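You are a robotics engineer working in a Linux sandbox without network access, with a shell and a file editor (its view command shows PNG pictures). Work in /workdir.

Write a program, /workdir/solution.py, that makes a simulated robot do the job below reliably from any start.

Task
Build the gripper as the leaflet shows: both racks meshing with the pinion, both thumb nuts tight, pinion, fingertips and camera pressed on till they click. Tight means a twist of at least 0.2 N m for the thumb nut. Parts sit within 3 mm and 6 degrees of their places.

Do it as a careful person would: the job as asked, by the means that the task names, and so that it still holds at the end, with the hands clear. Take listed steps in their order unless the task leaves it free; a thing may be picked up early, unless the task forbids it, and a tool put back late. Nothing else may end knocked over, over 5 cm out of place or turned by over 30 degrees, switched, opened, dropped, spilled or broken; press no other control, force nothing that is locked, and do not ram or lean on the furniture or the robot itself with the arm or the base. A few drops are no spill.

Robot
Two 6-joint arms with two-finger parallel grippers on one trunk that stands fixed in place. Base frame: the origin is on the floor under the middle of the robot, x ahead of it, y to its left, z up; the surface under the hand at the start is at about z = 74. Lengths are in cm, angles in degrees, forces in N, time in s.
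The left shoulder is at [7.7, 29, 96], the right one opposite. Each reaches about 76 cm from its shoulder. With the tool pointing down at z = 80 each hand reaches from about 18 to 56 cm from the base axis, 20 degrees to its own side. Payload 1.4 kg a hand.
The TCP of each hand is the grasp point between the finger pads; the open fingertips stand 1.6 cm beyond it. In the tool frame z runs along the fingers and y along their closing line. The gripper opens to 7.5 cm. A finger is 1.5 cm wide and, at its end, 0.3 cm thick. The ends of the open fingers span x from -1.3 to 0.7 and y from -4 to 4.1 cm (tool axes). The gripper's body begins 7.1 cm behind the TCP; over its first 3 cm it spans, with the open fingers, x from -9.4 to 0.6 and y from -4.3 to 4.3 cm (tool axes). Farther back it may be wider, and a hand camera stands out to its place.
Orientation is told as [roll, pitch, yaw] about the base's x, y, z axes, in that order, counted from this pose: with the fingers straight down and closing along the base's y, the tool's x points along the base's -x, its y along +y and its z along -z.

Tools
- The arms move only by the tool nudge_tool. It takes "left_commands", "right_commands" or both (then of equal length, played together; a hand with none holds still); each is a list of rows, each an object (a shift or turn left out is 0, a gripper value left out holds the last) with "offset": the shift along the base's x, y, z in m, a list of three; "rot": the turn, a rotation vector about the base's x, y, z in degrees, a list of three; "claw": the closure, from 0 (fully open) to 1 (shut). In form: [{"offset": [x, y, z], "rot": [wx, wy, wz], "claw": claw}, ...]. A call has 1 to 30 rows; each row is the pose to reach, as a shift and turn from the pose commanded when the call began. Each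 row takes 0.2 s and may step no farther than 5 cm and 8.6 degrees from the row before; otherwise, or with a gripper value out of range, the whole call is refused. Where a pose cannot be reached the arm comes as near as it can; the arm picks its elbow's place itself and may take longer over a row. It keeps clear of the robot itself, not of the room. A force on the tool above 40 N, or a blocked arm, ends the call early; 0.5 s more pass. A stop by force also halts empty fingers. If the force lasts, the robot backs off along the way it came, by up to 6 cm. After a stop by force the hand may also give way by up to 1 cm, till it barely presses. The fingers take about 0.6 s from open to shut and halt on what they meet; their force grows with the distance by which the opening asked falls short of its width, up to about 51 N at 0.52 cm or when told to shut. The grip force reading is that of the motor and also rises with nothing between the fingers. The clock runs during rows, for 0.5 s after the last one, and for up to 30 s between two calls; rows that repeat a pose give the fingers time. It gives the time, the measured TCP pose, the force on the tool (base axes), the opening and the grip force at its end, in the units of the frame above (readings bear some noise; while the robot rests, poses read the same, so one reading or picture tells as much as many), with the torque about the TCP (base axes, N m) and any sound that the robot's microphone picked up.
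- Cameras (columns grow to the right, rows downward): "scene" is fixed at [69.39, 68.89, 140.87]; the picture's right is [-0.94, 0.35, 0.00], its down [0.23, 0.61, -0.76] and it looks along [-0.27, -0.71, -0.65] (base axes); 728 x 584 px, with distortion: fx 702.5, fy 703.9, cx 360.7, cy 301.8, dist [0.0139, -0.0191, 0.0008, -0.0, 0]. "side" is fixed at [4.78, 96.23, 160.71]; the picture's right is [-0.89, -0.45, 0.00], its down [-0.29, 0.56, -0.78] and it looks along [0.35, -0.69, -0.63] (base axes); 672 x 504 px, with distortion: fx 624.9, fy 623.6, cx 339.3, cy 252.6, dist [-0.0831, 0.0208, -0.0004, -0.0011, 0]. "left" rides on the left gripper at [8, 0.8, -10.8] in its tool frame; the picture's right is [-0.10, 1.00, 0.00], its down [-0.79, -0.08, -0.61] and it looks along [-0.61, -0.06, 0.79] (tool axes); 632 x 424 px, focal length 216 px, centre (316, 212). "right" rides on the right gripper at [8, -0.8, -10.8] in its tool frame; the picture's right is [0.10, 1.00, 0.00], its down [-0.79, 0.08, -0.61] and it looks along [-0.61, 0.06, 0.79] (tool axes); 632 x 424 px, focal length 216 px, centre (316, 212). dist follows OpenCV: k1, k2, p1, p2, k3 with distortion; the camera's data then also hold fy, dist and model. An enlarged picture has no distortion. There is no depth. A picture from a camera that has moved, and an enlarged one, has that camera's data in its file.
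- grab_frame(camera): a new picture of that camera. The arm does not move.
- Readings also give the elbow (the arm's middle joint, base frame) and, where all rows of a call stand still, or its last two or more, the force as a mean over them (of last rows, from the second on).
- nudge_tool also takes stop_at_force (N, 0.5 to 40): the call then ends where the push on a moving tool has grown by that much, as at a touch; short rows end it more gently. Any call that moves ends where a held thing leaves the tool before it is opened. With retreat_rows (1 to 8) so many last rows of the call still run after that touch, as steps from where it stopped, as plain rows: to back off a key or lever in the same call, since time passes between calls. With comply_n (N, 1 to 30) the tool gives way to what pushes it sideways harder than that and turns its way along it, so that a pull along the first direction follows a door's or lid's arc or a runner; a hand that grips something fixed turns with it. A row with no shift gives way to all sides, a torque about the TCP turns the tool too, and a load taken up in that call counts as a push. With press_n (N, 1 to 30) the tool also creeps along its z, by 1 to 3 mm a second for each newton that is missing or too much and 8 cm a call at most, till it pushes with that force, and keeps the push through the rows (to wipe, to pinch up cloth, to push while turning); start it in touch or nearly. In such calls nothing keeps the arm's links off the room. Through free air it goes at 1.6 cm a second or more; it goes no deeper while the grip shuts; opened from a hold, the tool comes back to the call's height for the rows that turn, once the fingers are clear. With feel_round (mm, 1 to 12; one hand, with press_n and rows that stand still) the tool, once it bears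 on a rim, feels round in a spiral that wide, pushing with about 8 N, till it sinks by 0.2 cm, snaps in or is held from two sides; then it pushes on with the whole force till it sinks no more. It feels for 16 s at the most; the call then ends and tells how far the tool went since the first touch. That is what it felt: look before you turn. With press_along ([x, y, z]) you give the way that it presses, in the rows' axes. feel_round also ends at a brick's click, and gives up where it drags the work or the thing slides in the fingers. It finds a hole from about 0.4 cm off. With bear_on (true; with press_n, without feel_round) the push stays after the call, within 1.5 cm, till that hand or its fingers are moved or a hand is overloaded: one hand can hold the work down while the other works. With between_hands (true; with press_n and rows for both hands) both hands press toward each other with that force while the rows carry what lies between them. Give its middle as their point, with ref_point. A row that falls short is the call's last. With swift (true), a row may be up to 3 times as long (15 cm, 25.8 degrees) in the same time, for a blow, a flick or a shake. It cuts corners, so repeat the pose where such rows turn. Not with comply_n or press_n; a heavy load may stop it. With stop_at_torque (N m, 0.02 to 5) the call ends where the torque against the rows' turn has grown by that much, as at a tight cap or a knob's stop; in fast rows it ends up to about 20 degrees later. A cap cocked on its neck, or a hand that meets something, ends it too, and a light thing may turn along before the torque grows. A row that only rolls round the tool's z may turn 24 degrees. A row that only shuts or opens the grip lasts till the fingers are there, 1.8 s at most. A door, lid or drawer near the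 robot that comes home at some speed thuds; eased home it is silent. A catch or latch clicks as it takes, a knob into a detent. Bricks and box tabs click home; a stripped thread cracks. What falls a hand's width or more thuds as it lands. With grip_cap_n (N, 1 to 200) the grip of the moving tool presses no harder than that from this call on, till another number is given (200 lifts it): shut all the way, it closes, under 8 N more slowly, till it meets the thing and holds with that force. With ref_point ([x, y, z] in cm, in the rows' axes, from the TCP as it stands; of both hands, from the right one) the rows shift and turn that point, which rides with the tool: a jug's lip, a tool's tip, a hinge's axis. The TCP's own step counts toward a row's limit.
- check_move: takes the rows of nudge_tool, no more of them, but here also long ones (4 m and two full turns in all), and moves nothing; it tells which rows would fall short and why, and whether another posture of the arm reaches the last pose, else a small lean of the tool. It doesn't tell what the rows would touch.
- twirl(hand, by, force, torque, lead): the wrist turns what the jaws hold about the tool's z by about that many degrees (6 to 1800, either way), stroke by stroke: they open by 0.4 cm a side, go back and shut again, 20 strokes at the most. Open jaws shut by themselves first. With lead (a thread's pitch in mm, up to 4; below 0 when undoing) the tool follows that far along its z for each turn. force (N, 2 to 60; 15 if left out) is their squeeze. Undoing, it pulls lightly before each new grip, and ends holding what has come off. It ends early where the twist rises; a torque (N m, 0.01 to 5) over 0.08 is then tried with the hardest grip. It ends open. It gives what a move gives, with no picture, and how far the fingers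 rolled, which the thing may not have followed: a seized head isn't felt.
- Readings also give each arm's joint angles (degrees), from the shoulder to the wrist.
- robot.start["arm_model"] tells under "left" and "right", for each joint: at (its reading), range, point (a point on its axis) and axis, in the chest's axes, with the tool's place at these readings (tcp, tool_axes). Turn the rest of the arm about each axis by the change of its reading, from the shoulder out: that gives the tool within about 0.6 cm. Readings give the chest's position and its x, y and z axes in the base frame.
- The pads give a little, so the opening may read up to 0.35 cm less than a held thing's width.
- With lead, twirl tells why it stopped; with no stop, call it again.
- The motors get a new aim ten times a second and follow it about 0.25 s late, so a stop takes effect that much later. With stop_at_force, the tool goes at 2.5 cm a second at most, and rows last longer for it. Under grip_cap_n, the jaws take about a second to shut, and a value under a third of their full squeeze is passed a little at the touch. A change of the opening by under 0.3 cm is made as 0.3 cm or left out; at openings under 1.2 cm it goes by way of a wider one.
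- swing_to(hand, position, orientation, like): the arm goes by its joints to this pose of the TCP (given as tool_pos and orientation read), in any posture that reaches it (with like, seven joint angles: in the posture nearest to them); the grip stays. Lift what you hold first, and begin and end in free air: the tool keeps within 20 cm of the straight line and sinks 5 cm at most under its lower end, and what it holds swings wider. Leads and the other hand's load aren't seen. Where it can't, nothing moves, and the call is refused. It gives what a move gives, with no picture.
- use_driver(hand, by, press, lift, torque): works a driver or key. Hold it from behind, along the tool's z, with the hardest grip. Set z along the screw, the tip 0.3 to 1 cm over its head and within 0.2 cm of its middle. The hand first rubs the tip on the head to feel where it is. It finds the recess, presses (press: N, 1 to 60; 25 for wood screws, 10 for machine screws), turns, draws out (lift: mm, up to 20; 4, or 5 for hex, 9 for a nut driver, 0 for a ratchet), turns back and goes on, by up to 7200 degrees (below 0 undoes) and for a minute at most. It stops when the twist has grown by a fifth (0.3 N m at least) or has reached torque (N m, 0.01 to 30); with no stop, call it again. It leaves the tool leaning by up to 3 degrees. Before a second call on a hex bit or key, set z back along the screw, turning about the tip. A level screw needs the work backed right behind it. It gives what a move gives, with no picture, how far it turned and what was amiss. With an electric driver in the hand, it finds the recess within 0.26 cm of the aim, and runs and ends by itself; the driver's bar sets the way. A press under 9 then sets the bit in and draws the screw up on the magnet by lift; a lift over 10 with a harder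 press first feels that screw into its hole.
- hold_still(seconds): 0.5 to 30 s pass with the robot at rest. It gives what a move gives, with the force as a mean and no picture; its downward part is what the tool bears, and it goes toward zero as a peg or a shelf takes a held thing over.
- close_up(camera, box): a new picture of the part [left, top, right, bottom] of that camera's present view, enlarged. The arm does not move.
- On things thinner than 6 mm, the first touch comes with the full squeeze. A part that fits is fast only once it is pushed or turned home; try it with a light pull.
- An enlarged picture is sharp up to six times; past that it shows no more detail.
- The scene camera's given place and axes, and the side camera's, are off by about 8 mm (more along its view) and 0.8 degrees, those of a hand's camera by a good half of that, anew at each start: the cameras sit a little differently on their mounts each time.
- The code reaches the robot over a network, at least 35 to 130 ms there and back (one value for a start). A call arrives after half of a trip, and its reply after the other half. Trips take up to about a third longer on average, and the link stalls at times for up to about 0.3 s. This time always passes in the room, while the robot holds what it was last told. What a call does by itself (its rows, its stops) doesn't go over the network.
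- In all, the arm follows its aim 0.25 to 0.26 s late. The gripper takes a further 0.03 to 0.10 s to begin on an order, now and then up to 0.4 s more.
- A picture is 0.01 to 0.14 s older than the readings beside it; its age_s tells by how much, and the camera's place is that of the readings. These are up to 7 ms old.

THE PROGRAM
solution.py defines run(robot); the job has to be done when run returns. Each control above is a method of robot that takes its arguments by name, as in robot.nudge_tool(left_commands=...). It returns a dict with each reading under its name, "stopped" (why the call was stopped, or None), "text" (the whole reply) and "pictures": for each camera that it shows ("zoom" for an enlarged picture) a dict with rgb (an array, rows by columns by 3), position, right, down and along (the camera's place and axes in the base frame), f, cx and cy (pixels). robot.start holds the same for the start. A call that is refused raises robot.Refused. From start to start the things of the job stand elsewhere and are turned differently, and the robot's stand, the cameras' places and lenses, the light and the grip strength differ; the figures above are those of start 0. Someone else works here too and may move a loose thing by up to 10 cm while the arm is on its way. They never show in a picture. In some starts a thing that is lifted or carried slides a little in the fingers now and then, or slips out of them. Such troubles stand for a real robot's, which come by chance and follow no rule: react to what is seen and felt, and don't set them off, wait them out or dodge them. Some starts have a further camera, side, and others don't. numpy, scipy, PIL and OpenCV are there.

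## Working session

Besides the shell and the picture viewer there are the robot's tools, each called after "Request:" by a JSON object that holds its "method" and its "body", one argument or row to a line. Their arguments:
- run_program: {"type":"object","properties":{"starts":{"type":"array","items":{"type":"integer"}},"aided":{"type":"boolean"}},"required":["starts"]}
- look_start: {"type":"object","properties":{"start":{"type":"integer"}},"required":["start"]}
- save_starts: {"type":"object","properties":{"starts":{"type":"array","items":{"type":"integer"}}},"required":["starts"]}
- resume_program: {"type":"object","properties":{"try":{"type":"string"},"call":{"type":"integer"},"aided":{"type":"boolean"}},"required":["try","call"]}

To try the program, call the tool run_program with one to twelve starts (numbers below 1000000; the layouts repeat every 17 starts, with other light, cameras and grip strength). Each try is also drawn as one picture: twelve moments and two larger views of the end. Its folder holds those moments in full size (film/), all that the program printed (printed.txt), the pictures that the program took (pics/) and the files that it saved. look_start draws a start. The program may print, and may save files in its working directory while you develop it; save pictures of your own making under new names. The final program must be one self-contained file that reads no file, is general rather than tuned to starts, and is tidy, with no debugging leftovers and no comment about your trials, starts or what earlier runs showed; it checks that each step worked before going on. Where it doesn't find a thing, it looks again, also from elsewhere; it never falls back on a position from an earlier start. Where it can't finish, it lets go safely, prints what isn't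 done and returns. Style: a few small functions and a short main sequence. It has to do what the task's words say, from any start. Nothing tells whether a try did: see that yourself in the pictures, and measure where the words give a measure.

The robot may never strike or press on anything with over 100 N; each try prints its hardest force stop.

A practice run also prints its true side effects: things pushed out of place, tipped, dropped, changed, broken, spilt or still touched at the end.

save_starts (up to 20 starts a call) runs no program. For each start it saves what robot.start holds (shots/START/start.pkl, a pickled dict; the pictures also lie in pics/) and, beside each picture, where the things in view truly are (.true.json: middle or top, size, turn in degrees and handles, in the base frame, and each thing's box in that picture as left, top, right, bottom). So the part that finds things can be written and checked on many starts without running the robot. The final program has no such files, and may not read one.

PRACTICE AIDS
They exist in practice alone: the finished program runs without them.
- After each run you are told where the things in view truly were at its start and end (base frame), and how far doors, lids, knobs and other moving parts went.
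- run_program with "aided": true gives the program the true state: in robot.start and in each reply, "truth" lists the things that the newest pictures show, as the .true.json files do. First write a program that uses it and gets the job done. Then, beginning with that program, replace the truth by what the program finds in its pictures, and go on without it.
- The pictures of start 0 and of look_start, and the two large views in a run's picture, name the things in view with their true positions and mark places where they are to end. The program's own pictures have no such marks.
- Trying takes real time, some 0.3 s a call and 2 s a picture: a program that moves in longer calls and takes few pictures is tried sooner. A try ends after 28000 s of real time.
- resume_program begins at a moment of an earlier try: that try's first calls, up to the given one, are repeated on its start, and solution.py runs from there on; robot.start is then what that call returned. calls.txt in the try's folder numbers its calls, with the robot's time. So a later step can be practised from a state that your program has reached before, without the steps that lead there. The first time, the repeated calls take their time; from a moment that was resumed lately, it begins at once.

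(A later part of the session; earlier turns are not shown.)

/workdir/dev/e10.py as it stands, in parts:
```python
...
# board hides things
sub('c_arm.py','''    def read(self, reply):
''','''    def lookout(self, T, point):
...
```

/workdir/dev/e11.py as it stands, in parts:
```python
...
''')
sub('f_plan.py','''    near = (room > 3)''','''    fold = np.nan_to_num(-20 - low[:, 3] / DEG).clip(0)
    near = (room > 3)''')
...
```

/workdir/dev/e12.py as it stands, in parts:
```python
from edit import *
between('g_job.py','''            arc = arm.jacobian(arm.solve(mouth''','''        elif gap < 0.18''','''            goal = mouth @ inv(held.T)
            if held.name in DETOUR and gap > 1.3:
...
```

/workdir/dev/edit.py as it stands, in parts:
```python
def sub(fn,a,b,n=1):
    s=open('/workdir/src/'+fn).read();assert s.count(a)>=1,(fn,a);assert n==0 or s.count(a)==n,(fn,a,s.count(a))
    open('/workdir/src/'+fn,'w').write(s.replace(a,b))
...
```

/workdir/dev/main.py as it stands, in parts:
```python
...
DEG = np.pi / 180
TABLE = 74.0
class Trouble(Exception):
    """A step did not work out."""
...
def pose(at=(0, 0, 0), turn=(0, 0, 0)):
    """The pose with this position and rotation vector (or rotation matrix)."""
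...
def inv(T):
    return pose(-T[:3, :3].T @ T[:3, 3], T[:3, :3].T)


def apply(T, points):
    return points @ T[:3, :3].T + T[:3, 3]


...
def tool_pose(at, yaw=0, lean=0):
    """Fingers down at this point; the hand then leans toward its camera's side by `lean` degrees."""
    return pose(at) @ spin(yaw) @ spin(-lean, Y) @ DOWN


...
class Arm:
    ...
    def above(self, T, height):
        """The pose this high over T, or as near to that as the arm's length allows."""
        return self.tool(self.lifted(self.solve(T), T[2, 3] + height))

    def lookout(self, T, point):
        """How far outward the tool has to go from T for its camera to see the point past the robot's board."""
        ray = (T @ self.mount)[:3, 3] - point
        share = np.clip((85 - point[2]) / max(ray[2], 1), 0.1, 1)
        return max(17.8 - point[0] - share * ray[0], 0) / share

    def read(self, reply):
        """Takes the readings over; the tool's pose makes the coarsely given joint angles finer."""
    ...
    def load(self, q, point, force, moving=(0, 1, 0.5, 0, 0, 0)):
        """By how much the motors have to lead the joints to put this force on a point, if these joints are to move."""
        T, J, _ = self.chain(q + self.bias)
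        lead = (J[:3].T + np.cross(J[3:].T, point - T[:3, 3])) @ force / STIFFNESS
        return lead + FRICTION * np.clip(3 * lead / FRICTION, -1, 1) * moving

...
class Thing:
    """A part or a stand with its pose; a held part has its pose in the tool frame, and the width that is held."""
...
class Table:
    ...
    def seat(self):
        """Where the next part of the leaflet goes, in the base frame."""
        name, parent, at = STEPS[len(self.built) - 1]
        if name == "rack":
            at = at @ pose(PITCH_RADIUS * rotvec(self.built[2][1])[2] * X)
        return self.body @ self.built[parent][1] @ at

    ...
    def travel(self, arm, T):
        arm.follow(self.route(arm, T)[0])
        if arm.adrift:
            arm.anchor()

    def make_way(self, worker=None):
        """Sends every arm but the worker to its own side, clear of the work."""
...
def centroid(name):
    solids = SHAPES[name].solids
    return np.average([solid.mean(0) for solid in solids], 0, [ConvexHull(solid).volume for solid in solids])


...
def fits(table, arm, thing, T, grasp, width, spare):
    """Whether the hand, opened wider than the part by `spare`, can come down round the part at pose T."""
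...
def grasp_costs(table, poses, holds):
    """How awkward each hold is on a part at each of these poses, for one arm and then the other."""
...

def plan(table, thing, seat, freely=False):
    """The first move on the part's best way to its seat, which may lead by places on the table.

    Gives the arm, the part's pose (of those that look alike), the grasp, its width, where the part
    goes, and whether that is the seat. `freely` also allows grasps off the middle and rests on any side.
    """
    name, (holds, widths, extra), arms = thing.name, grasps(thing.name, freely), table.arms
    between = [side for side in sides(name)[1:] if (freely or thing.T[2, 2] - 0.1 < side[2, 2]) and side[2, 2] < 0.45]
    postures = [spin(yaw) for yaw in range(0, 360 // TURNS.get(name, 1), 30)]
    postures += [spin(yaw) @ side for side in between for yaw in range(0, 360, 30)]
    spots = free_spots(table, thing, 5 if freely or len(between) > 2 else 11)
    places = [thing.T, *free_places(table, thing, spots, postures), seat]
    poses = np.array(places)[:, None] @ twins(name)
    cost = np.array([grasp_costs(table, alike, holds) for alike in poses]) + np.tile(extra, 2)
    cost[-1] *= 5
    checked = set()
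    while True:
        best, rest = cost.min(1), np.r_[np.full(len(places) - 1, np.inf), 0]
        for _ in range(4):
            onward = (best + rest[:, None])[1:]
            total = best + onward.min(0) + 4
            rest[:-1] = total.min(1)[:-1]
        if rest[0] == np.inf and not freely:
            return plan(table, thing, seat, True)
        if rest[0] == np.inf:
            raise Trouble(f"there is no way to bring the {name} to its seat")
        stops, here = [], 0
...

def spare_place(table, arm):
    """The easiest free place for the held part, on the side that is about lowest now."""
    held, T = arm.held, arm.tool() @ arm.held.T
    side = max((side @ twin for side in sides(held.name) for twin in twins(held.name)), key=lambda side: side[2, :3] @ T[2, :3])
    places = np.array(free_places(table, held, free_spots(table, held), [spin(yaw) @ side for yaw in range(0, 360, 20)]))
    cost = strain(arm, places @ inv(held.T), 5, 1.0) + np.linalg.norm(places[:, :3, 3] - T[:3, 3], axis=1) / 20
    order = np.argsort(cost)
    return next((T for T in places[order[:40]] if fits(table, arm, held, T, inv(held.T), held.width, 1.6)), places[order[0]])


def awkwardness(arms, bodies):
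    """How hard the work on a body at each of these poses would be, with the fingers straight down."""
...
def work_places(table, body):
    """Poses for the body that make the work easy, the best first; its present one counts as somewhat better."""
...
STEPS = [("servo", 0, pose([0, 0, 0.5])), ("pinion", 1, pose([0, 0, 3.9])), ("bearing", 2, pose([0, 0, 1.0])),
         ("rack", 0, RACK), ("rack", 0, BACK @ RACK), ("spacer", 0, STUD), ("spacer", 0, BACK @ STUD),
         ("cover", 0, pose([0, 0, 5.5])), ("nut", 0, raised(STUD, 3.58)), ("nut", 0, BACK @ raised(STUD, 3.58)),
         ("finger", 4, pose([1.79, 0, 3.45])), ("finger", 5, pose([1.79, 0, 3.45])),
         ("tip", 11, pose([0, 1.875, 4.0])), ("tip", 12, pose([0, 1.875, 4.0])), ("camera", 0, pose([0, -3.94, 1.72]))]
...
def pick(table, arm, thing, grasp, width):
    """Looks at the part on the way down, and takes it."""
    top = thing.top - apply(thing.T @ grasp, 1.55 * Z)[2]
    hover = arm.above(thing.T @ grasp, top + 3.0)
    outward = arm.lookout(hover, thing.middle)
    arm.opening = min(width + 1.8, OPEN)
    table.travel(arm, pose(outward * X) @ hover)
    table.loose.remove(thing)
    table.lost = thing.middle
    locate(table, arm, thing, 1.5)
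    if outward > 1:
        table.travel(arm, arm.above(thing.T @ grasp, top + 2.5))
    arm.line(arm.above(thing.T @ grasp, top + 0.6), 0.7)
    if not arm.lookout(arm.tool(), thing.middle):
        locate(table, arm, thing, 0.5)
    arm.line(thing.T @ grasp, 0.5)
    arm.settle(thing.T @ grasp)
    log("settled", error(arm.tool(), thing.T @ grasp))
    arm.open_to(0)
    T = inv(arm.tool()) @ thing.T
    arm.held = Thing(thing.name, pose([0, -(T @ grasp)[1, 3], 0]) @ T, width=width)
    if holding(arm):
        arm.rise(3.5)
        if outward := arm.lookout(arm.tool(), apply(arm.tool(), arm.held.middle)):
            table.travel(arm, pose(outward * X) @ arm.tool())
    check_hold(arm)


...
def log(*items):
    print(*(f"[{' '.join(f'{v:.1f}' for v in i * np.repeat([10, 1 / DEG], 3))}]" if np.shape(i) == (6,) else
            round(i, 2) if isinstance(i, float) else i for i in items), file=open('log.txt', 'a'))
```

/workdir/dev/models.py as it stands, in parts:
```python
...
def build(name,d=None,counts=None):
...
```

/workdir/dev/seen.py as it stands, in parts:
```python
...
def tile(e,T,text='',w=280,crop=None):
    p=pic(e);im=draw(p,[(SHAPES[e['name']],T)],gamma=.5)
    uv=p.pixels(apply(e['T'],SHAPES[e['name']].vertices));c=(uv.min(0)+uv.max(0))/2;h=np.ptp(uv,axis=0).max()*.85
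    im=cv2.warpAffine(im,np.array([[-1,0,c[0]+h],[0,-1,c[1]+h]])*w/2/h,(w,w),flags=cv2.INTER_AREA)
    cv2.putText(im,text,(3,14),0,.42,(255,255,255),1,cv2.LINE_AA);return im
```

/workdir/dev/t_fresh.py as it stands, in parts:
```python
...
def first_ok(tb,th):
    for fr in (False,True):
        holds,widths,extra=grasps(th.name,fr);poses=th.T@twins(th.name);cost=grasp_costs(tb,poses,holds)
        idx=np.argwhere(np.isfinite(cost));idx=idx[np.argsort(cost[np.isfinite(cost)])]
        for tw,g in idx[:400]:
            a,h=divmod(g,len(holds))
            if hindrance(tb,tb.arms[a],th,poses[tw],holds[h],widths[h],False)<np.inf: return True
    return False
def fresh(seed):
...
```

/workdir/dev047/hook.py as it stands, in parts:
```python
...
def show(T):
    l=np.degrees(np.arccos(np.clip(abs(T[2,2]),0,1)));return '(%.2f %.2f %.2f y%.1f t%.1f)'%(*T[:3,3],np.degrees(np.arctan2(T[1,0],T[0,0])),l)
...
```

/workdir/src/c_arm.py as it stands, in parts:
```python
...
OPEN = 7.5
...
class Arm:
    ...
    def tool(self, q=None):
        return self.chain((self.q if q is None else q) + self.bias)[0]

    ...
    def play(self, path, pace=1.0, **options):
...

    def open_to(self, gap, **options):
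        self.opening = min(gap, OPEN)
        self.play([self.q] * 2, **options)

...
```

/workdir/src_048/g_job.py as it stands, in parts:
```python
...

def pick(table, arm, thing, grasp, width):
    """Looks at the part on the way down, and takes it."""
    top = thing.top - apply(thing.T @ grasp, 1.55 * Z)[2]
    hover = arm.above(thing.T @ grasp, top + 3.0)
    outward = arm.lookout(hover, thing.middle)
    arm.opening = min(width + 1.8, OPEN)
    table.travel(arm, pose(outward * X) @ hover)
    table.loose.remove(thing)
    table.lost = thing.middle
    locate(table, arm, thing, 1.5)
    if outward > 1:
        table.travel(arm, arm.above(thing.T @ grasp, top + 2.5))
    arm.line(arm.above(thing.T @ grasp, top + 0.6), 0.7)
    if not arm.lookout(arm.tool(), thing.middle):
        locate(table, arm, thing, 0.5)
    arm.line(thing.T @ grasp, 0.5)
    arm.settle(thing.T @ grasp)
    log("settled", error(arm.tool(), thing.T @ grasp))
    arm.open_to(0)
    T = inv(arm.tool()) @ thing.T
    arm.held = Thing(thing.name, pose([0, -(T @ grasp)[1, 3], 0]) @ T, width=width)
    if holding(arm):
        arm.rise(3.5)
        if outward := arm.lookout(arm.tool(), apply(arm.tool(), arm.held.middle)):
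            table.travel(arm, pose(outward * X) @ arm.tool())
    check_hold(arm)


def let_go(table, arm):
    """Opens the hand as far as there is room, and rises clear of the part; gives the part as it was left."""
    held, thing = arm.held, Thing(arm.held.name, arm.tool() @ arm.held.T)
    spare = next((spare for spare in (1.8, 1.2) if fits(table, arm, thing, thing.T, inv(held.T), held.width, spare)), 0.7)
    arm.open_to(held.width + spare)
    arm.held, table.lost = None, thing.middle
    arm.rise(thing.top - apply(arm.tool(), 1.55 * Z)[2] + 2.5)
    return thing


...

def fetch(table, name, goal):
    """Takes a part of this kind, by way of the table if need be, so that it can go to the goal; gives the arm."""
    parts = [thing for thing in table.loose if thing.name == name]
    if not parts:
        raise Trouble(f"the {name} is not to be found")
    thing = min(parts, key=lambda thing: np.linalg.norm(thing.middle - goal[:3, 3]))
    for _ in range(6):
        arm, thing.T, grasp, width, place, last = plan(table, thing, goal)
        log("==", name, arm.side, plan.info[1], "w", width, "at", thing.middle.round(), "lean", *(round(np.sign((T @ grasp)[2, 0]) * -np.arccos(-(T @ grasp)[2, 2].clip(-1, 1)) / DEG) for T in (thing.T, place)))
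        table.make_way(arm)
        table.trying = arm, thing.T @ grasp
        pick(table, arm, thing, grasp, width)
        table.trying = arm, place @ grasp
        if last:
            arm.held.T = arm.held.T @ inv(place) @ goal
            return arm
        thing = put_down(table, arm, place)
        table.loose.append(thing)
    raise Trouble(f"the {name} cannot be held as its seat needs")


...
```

```bash
cd /workdir/dev && python3 - <<'E'
from edit import sub
sub('f_plan.py','''def spare_place(table, arm):''','''def any_grasp(table, thing):
    """An arm, a grasp and a width that will do to lift the part, whichever of its sides or corners the fingers meet."""
    middle, ways = apply(thing.T, centroid(thing.name)), product(range(0, 360, 10), range(-55, 61, 5))
    tools = np.array([tool_pose([*middle[:2], max(middle[2], TABLE + 0.8)], yaw, lean) @ pose(-1.3 * Z) for yaw, lean in ways])
    holds = inv(thing.T) @ tools
    widths = 2 * np.abs(((thing.shape.vertices - holds[:, None, :3, 3]) * holds[:, None, :3, 1]).sum(-1)).max(1)
    cost = grasp_costs(table, thing.T[None], holds)[0] + np.tile(np.where(widths < 6.3, 2 * widths, np.inf), 2)
    for spare, g in product((1.6, 0.7), np.argsort(cost)[:np.isfinite(cost).sum()]):
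        a, h = divmod(g, len(holds))
        if fits(table, table.arms[a], thing, thing.T, holds[h], widths[h], spare):
            return table.arms[a], holds[h], widths[h]
    raise Trouble(f"no hand can get at the {thing.name}")


def spare_place(table, arm):''')
E
cd .. && python3 build.py && cd dev && cat > t_any.py <<'E'
from hook import *
from main import *
def case(tag,tb,th):
    t0=time.time()
    try:
        arm,g,w=any_grasp(tb,th);T=th.T@g
        print(tag,th.name,th.middle.round(),arm.side,'w %.1f'%w,show(T),[fits(tb,arm,th,th.T,g,w,s) for s in (1.8,1.5,1.1,.7)],'%.1fs'%(time.time()-t0))
    except Trouble as e: print(tag,th.name,th.middle.round(),e,'%.1fs'%(time.time()-t0))
case('106',*pickle.load(open('c106.pkl','rb')))
for f in glob.glob('/workdir/data/fail_*.pkl'): case(f[-18:],*pickle.load(open(f,'rb')))
for s in (1,2):
    for f,T,name,i in pickle.load(open(f'moved{s}.pkl','rb')):
        tb=pickle.load(open(f,'rb'))[1];th=tb.loose[i];th.T=T;case(f[14:26],tb,th)
E
python3 t_any.py
```

```text
106 tip [ 69. -11.  75.] right w 3.1 (68.11 -11.21 75.72 y-170.0 t45.0) [True, True, True, True] 0.1s
a/fail_169_tip.pkl tip [64. -5. 75.] right w 2.8 (62.81 -4.50 75.72 y170.0 t45.0) [True, True, True, True] 0.1s
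ail_105_finger.pkl finger [64. 10. 77.] left w 3.3 (63.60 9.48 77.21 y170.0 t35.0) [True, True, True, True] 0.1s
048_start108 nut [65. -3. 75.] right w 2.5 (64.03 -4.13 75.64 y-120.0 t50.0) [False, True, True, True] 0.1s
047_start95/ tip [ 18. -10.  75.] left w 2.9 (17.69 -9.65 76.10 y170.0 t5.0) [True, True, True, False] 0.2s
047_start95/ tip [18. -8. 75.] left w 3.0 (17.93 -8.08 76.06 y-140.0 t15.0) [True, True, True, True] 0.2s
048_start112 tip [23. -8. 75.] right w 3.1 (23.19 -7.48 75.98 y-110.0 t25.0) [True, True, True, True] 0.4s
048_start106 tip [65. -4. 75.] right w 2.8 (63.60 -3.95 75.72 y-180.0 t45.0) [True, True, True, True] 0.1s
047_start95/ tip [ 22. -11.  75.] left w 2.4 (21.95 -11.14 75.98 y40.0 t25.0) [True, True, True, True] 0.3s
```

```bash
cd /workdir/dev && python3 - <<'E'
from edit import sub
sub('g_job.py','''def pick(table, arm, thing, grasp, width):''','''def opening(table, arm, thing, grasp, width):
    """How wide the hand has room to open round the part."""
    return min(width + next((spare for spare in (1.8, 1.2) if fits(table, arm, thing, thing.T, grasp, width, spare)), 0.7), OPEN)


def pick(table, arm, thing, grasp, width):''')
sub('g_job.py','''    arm.opening = min(width + 1.8, OPEN)
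    table.travel(arm, pose(outward * X) @ hover)
''','''    table.make_way(arm)
    arm.opening, table.trying = opening(table, arm, thing, grasp, width), (arm, thing.T @ grasp)
    table.travel(arm, pose(outward * X) @ hover)
''')
sub('g_job.py','''    """Opens the hand as far as there is room, and rises clear of the part; gives the part as it was left."""
    held, thing = arm.held, Thing(arm.held.name, arm.tool() @ arm.held.T)
    spare = next((spare for spare in (1.8, 1.2) if fits(table, arm, thing, thing.T, inv(held.T), held.width, spare)), 0.7)
    arm.open_to(held.width + spare)
''','''    """Opens the hand and rises clear of the part; gives the part as it was left."""
    thing = Thing(arm.held.name, arm.tool() @ arm.held.T)
    arm.open_to(opening(table, arm, thing, inv(arm.held.T), arm.held.width))
''')
sub('g_job.py','''def fetch(table, name, goal):''','''def pick_anyhow(table, thing):
    """Takes a part that lies badly, only to set it down elsewhere; it may turn as the fingers close."""
    arm, grasp, width = any_grasp(table, thing)
    log("== anyhow", thing.name, arm.side, "w", width, "at", thing.middle.round(), "skew", np.arccos(np.abs(grasp[:3, 1]).max()) / DEG)
    with suppress(Trouble):
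        pick(table, arm, thing, grasp, width)
    if arm.held and arm.gap > 0.4:
        arm.held.width = arm.gap + 0.15
    log("anyhow gap", arm.gap, arm.held is not None)


def fetch(table, name, goal):''')
sub('g_job.py','''        arm, thing.T, grasp, width, place, last = plan(table, thing, goal)
''','''        try:
            arm, thing.T, grasp, width, place, last = plan(table, thing, goal)
        except Trouble:
            pick_anyhow(table, thing)
            raise
''')
sub('g_job.py','''        table.make_way(arm)
        table.trying = arm, thing.T @ grasp
        pick(table, arm, thing, grasp, width)
''','''        pick(table, arm, thing, grasp, width)
''')
sub('c_arm.py','''        self.opening = min(gap, OPEN)
        self.play([self.q] * 2, **options)''','''        self.opening = min(gap, OPEN)
        self.play([self.q] * 2)''')
sub('c_arm.py','''    def open_to(self, gap, **options):''','''    def open_to(self, gap):''')
E
grep -n "open_to(" ../src/*.py; cat tail3.txt
```

```text
../src/c_arm.py:196:    def open_to(self, gap):
../src/g_job.py:27:    arm.open_to(0)
../src/g_job.py:40:    arm.open_to(opening(table, arm, thing, inv(arm.held.T), arm.held.width))
../src/g_job.py:208:    arm.open_to(0)
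../src/g_job.py:223:    arm.open_to(3.6)
../src/g_job.py:305:                arm.open_to(max(arm.gap, arm.held.width if arm.held else 0) + 0.8)


import random as _random
_travel, _identify, _dropped = Table.travel, identify, Counter()
NAMES = {'gripper body':'body','servo':'servo','ball bearing':'bearing','cover plate':'cover','gear rack':'rack','black spacer':'spacer','gripper finger':'finger','brass pinion':'pinion','thumb nut':'nut','rubber fingertip':'tip','wrist camera':'camera'}


def travel(table, arm, T):
    key = len(table.built), arm.held and arm.held.name
    rng = _random.Random(f"{arm.home}{key}")
    if arm.held and holding(arm) and not _dropped[key] and np.linalg.norm(T[:3, 3] - arm.tool()[:3, 3]) > 8:
        _dropped[key] += 1
        if rng.random() < (0.2 if key[1] in ('cover', 'body') else 0.5):
            path, _ = table.route(arm, T)
            arm.follow(path[:max(1, int(len(path) * rng.uniform(0.15, 0.7)))])
            if key[1] not in ('cover', 'body'):
                arm.rise(rng.uniform(0.3, 2))
                with suppress(Trouble):
                    goal = arm.tool() @ spin(rng.uniform(-40, 40), Y)
                    if arm.room(arm.angles(goal)) > 3 and table.route(arm, goal)[1] > 0:
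                        arm.follow(table.route(arm, goal)[0])
            log('DROP', key, 'from', apply(arm.tool(), arm.held.middle).round(1), true(None))
            arm.open_to(arm.held.width + 1.5)
            arm.open_to(0)
            raise Trouble('let go on purpose')
    return _travel(table, arm, T)


def identify(table, point, size, names, fallen=False):
    thing = _identify(table, point, size, names, fallen)
    if fallen:
        log('FOUND', thing and (thing.name, thing.middle.round(1).tolist(), thing.T[2, :3].round(2).tolist()), 'TRUTH',
            [(NAMES[t['name']], t['centre'], t.get('tilt'), t.get('foot_top_z')) for t in Proxy.truth if NAMES.get(t['name']) in names and np.linalg.norm(np.array(t['centre'][:2]) - point[:2]) < 5], true(None))
    return thing


Table.travel = travel
```

```bash
cd /workdir/dev && python3 - <<'E'
from edit import sub
sub('g_job.py','''    top = thing.top - apply(thing.T @ grasp, 1.55 * Z)[2]
    hover = arm.above(thing.T @ grasp, top + 3.0)
    outward = arm.lookout(hover, thing.middle)
    table.make_way(arm)
    arm.opening, table.trying = opening(table, arm, thing, grasp, width), (arm, thing.T @ grasp)
''','''    table.make_way(arm)
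    table.trying = arm, thing.T @ grasp
    top = thing.top - apply(thing.T @ grasp, 1.55 * Z)[2]
    hover = arm.above(thing.T @ grasp, top + 3.0)
    outward = arm.lookout(hover, thing.middle)
    arm.opening = opening(table, arm, thing, grasp, width)
''')
s=open('../src/f_plan.py').read();i=s.index('def any_grasp');j=s.index('def spare_place')
f=s[i:j].replace('def any_grasp(table, thing)','def skewed(table, thing, yaws)').replace('range(0, 360, 10)','yaws')
open('tail4.txt','w').write('''

import random as _random
_plan, _any, _forced = plan, any_grasp, Counter()
'''+f+'''
def plan(table, thing, seat, freely=False):
    key = len(table.built)
    if thing.name not in ('body', 'cover') and not _forced[key] and _random.Random(f"{table.arms[0].home}{key}").random() < 0.3 and not (key == 14 and thing.middle[0] > 62):
        _forced[key] += 1
        _forced['now'] = 1
        raise Trouble('no way on purpose')
    return _plan(table, thing, seat, freely)


def any_grasp(table, thing):
    if _forced.pop('now', 0):
        rng = _random.Random(str(thing.T))
        for _ in range(8):
            yaw = rng.uniform(0, 180)
            with suppress(Trouble):
                return skewed(table, thing, (yaw, yaw + 180))
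    return _any(table, thing)
''')
b=open('../build.py').read()
if 'tail4' not in b: open('../build.py','a').write('''if sys.argv[1:]==['stress2']:
    open('/workdir/solution.py','w').write(s+open('/workdir/dev/tail2.txt').read()+open('/workdir/dev/tail4.txt').read())
''')
E
cd .. && python3 build.py stress2 && python3 -c "
import solution" && sed -n '/^def pick(/,/^def detour/p' src/g_job.py | head -90
cat > dev/t_full.py <<'E'
from t_fresh import *
for seed in range(int(sys.argv[1]),int(sys.argv[2])):
    t0=time.time();s,tb,body=fresh(seed);o=[]
    for k,T in zip(range(6),work_places(tb,body)):
        if np.all(T==body.T): break
        try: plan(tb,body,T);body.T=T;break
        except Trouble: pass
    else: o.append('STUCK %s %.1f'%(show(body.T),awkwardness(tb.arms,body.T[None])[0]))
    tb.loose.remove(body);tb.body=body.T
    for name,_,_ in STEPS:
        th=min((t for t in tb.loose if t.name==name),key=lambda t:np.linalg.norm(t.middle-tb.body[:3,3]))
        try:
            plan(tb,th,tb.seat())
            if plan.info[0]-4*plan.info[1]>25: o.append('%s cost %.0f'%(name,plan.info[0]-4*plan.info[1]))
        except Trouble:
            try: any_grasp(tb,th);a='any ok'
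            except Trouble: a='NONE'
            o.append('%s FAIL(%.0f,%.0f) first %s %s'%(name,*th.middle[:2],first_ok(tb,th),a));pickle.dump((tb,th),open(f'/workdir/data/fail_{seed}_{name}.pkl','wb'))
        tb.loose.remove(th);tb.built.append((name,inv(tb.body)@tb.seat()))
    print(seed,s%17,', '.join(o),'%.0fs'%(time.time()-t0),flush=True)
E
mkdir -p dev049 && cp dev/main.py dev049/ && rm -rf src_049 && cp -r src src_049; cd dev && (OMP_NUM_THREADS=1 nohup nice -n 19 timeout 3300 python3 t_full.py 200 400 > full.txt 2>&1 &)
```

```text
def pick(table, arm, thing, grasp, width):
    """Looks at the part on the way down, and takes it."""
    table.make_way(arm)
    table.trying = arm, thing.T @ grasp
    top = thing.top - apply(thing.T @ grasp, 1.55 * Z)[2]
    hover = arm.above(thing.T @ grasp, top + 3.0)
    outward = arm.lookout(hover, thing.middle)
    arm.opening = opening(table, arm, thing, grasp, width)
    table.travel(arm, pose(outward * X) @ hover)
    table.loose.remove(thing)
    table.lost = thing.middle
    locate(table, arm, thing, 1.5)
    if outward > 1:
        table.travel(arm, arm.above(thing.T @ grasp, top + 2.5))
    arm.line(arm.above(thing.T @ grasp, top + 0.6), 0.7)
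    if not arm.lookout(arm.tool(), thing.middle):
        locate(table, arm, thing, 0.5)
    arm.line(thing.T @ grasp, 0.5)
    arm.settle(thing.T @ grasp)
    log("settled", error(arm.tool(), thing.T @ grasp))
    arm.open_to(0)
    T = inv(arm.tool()) @ thing.T
    arm.held = Thing(thing.name, pose([0, -(T @ grasp)[1, 3], 0]) @ T, width=width)
    if holding(arm):
        arm.rise(3.5)
        if outward := arm.lookout(arm.tool(), apply(arm.tool(), arm.held.middle)):
            table.travel(arm, pose(outward * X) @ arm.tool())
    check_hold(arm)


def let_go(table, arm):
    """Opens the hand and rises clear of the part; gives the part as it was left."""
    thing = Thing(arm.held.name, arm.tool() @ arm.held.T)
    arm.open_to(opening(table, arm, thing, inv(arm.held.T), arm.held.width))
    arm.held, table.lost = None, thing.middle
    arm.rise(thing.top - apply(arm.tool(), 1.55 * Z)[2] + 2.5)
    return thing


def put_down(table, arm, goal):
    """Sets the held part on the table; gives it as it stands there."""
    table.travel(arm, arm.above(goal @ inv(arm.held.T), 2.5))
    with suppress(Trouble):
        check_hold(arm)
    if not holding(arm):
        raise Trouble(f"the {arm.held.name} is not in the hand")
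    arm.line(raised(goal @ inv(arm.held.T), -0.4), 0.5)
    log("put", error(goal, arm.tool() @ arm.held.T))
    thing = let_go(table, arm)
    return Thing(thing.name, pose((thing.middle - apply(goal, thing.shape.middle)) * [1, 1, 0]) @ goal)


def pick_anyhow(table, thing):
    """Takes a part that lies badly, only to set it down elsewhere; it may turn as the fingers close."""
    arm, grasp, width = any_grasp(table, thing)
    log("== anyhow", thing.name, arm.side, "w", width, "at", thing.middle.round(), "skew", np.arccos(np.abs(grasp[:3, 1]).max()) / DEG)
    with suppress(Trouble):
        pick(table, arm, thing, grasp, width)
    if arm.held and arm.gap > 0.4:
        arm.held.width = arm.gap + 0.15
    log("anyhow gap", arm.gap, arm.held is not None)


def fetch(table, name, goal):
    """Takes a part of this kind, by way of the table if need be, so that it can go to the goal; gives the arm."""
    parts = [thing for thing in table.loose if thing.name == name]
    if not parts:
        raise Trouble(f"the {name} is not to be found")
    thing = min(parts, key=lambda thing: np.linalg.norm(thing.middle - goal[:3, 3]))
    for _ in range(6):
        try:
            arm, thing.T, grasp, width, place, last = plan(table, thing, goal)
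        except Trouble:
            pick_anyhow(table, thing)
            raise
        log("==", name, arm.side, plan.info[1], "w", width, "at", thing.middle.round(), "lean", *(round(np.sign((T @ grasp)[2, 0]) * -np.arccos(-(T @ grasp)[2, 2].clip(-1, 1)) / DEG) for T in (thing.T, place)))
        pick(table, arm, thing, grasp, width)
        table.trying = arm, place @ grasp
        if last:
            arm.held.T = arm.held.T @ inv(place) @ goal
            return arm
        thing = put_down(table, arm, place)
        table.loose.append(thing)
    raise Trouble(f"the {name} cannot be held as its seat needs")


# ---------------------------------------------------------------- building parts in

def detour(table):
```

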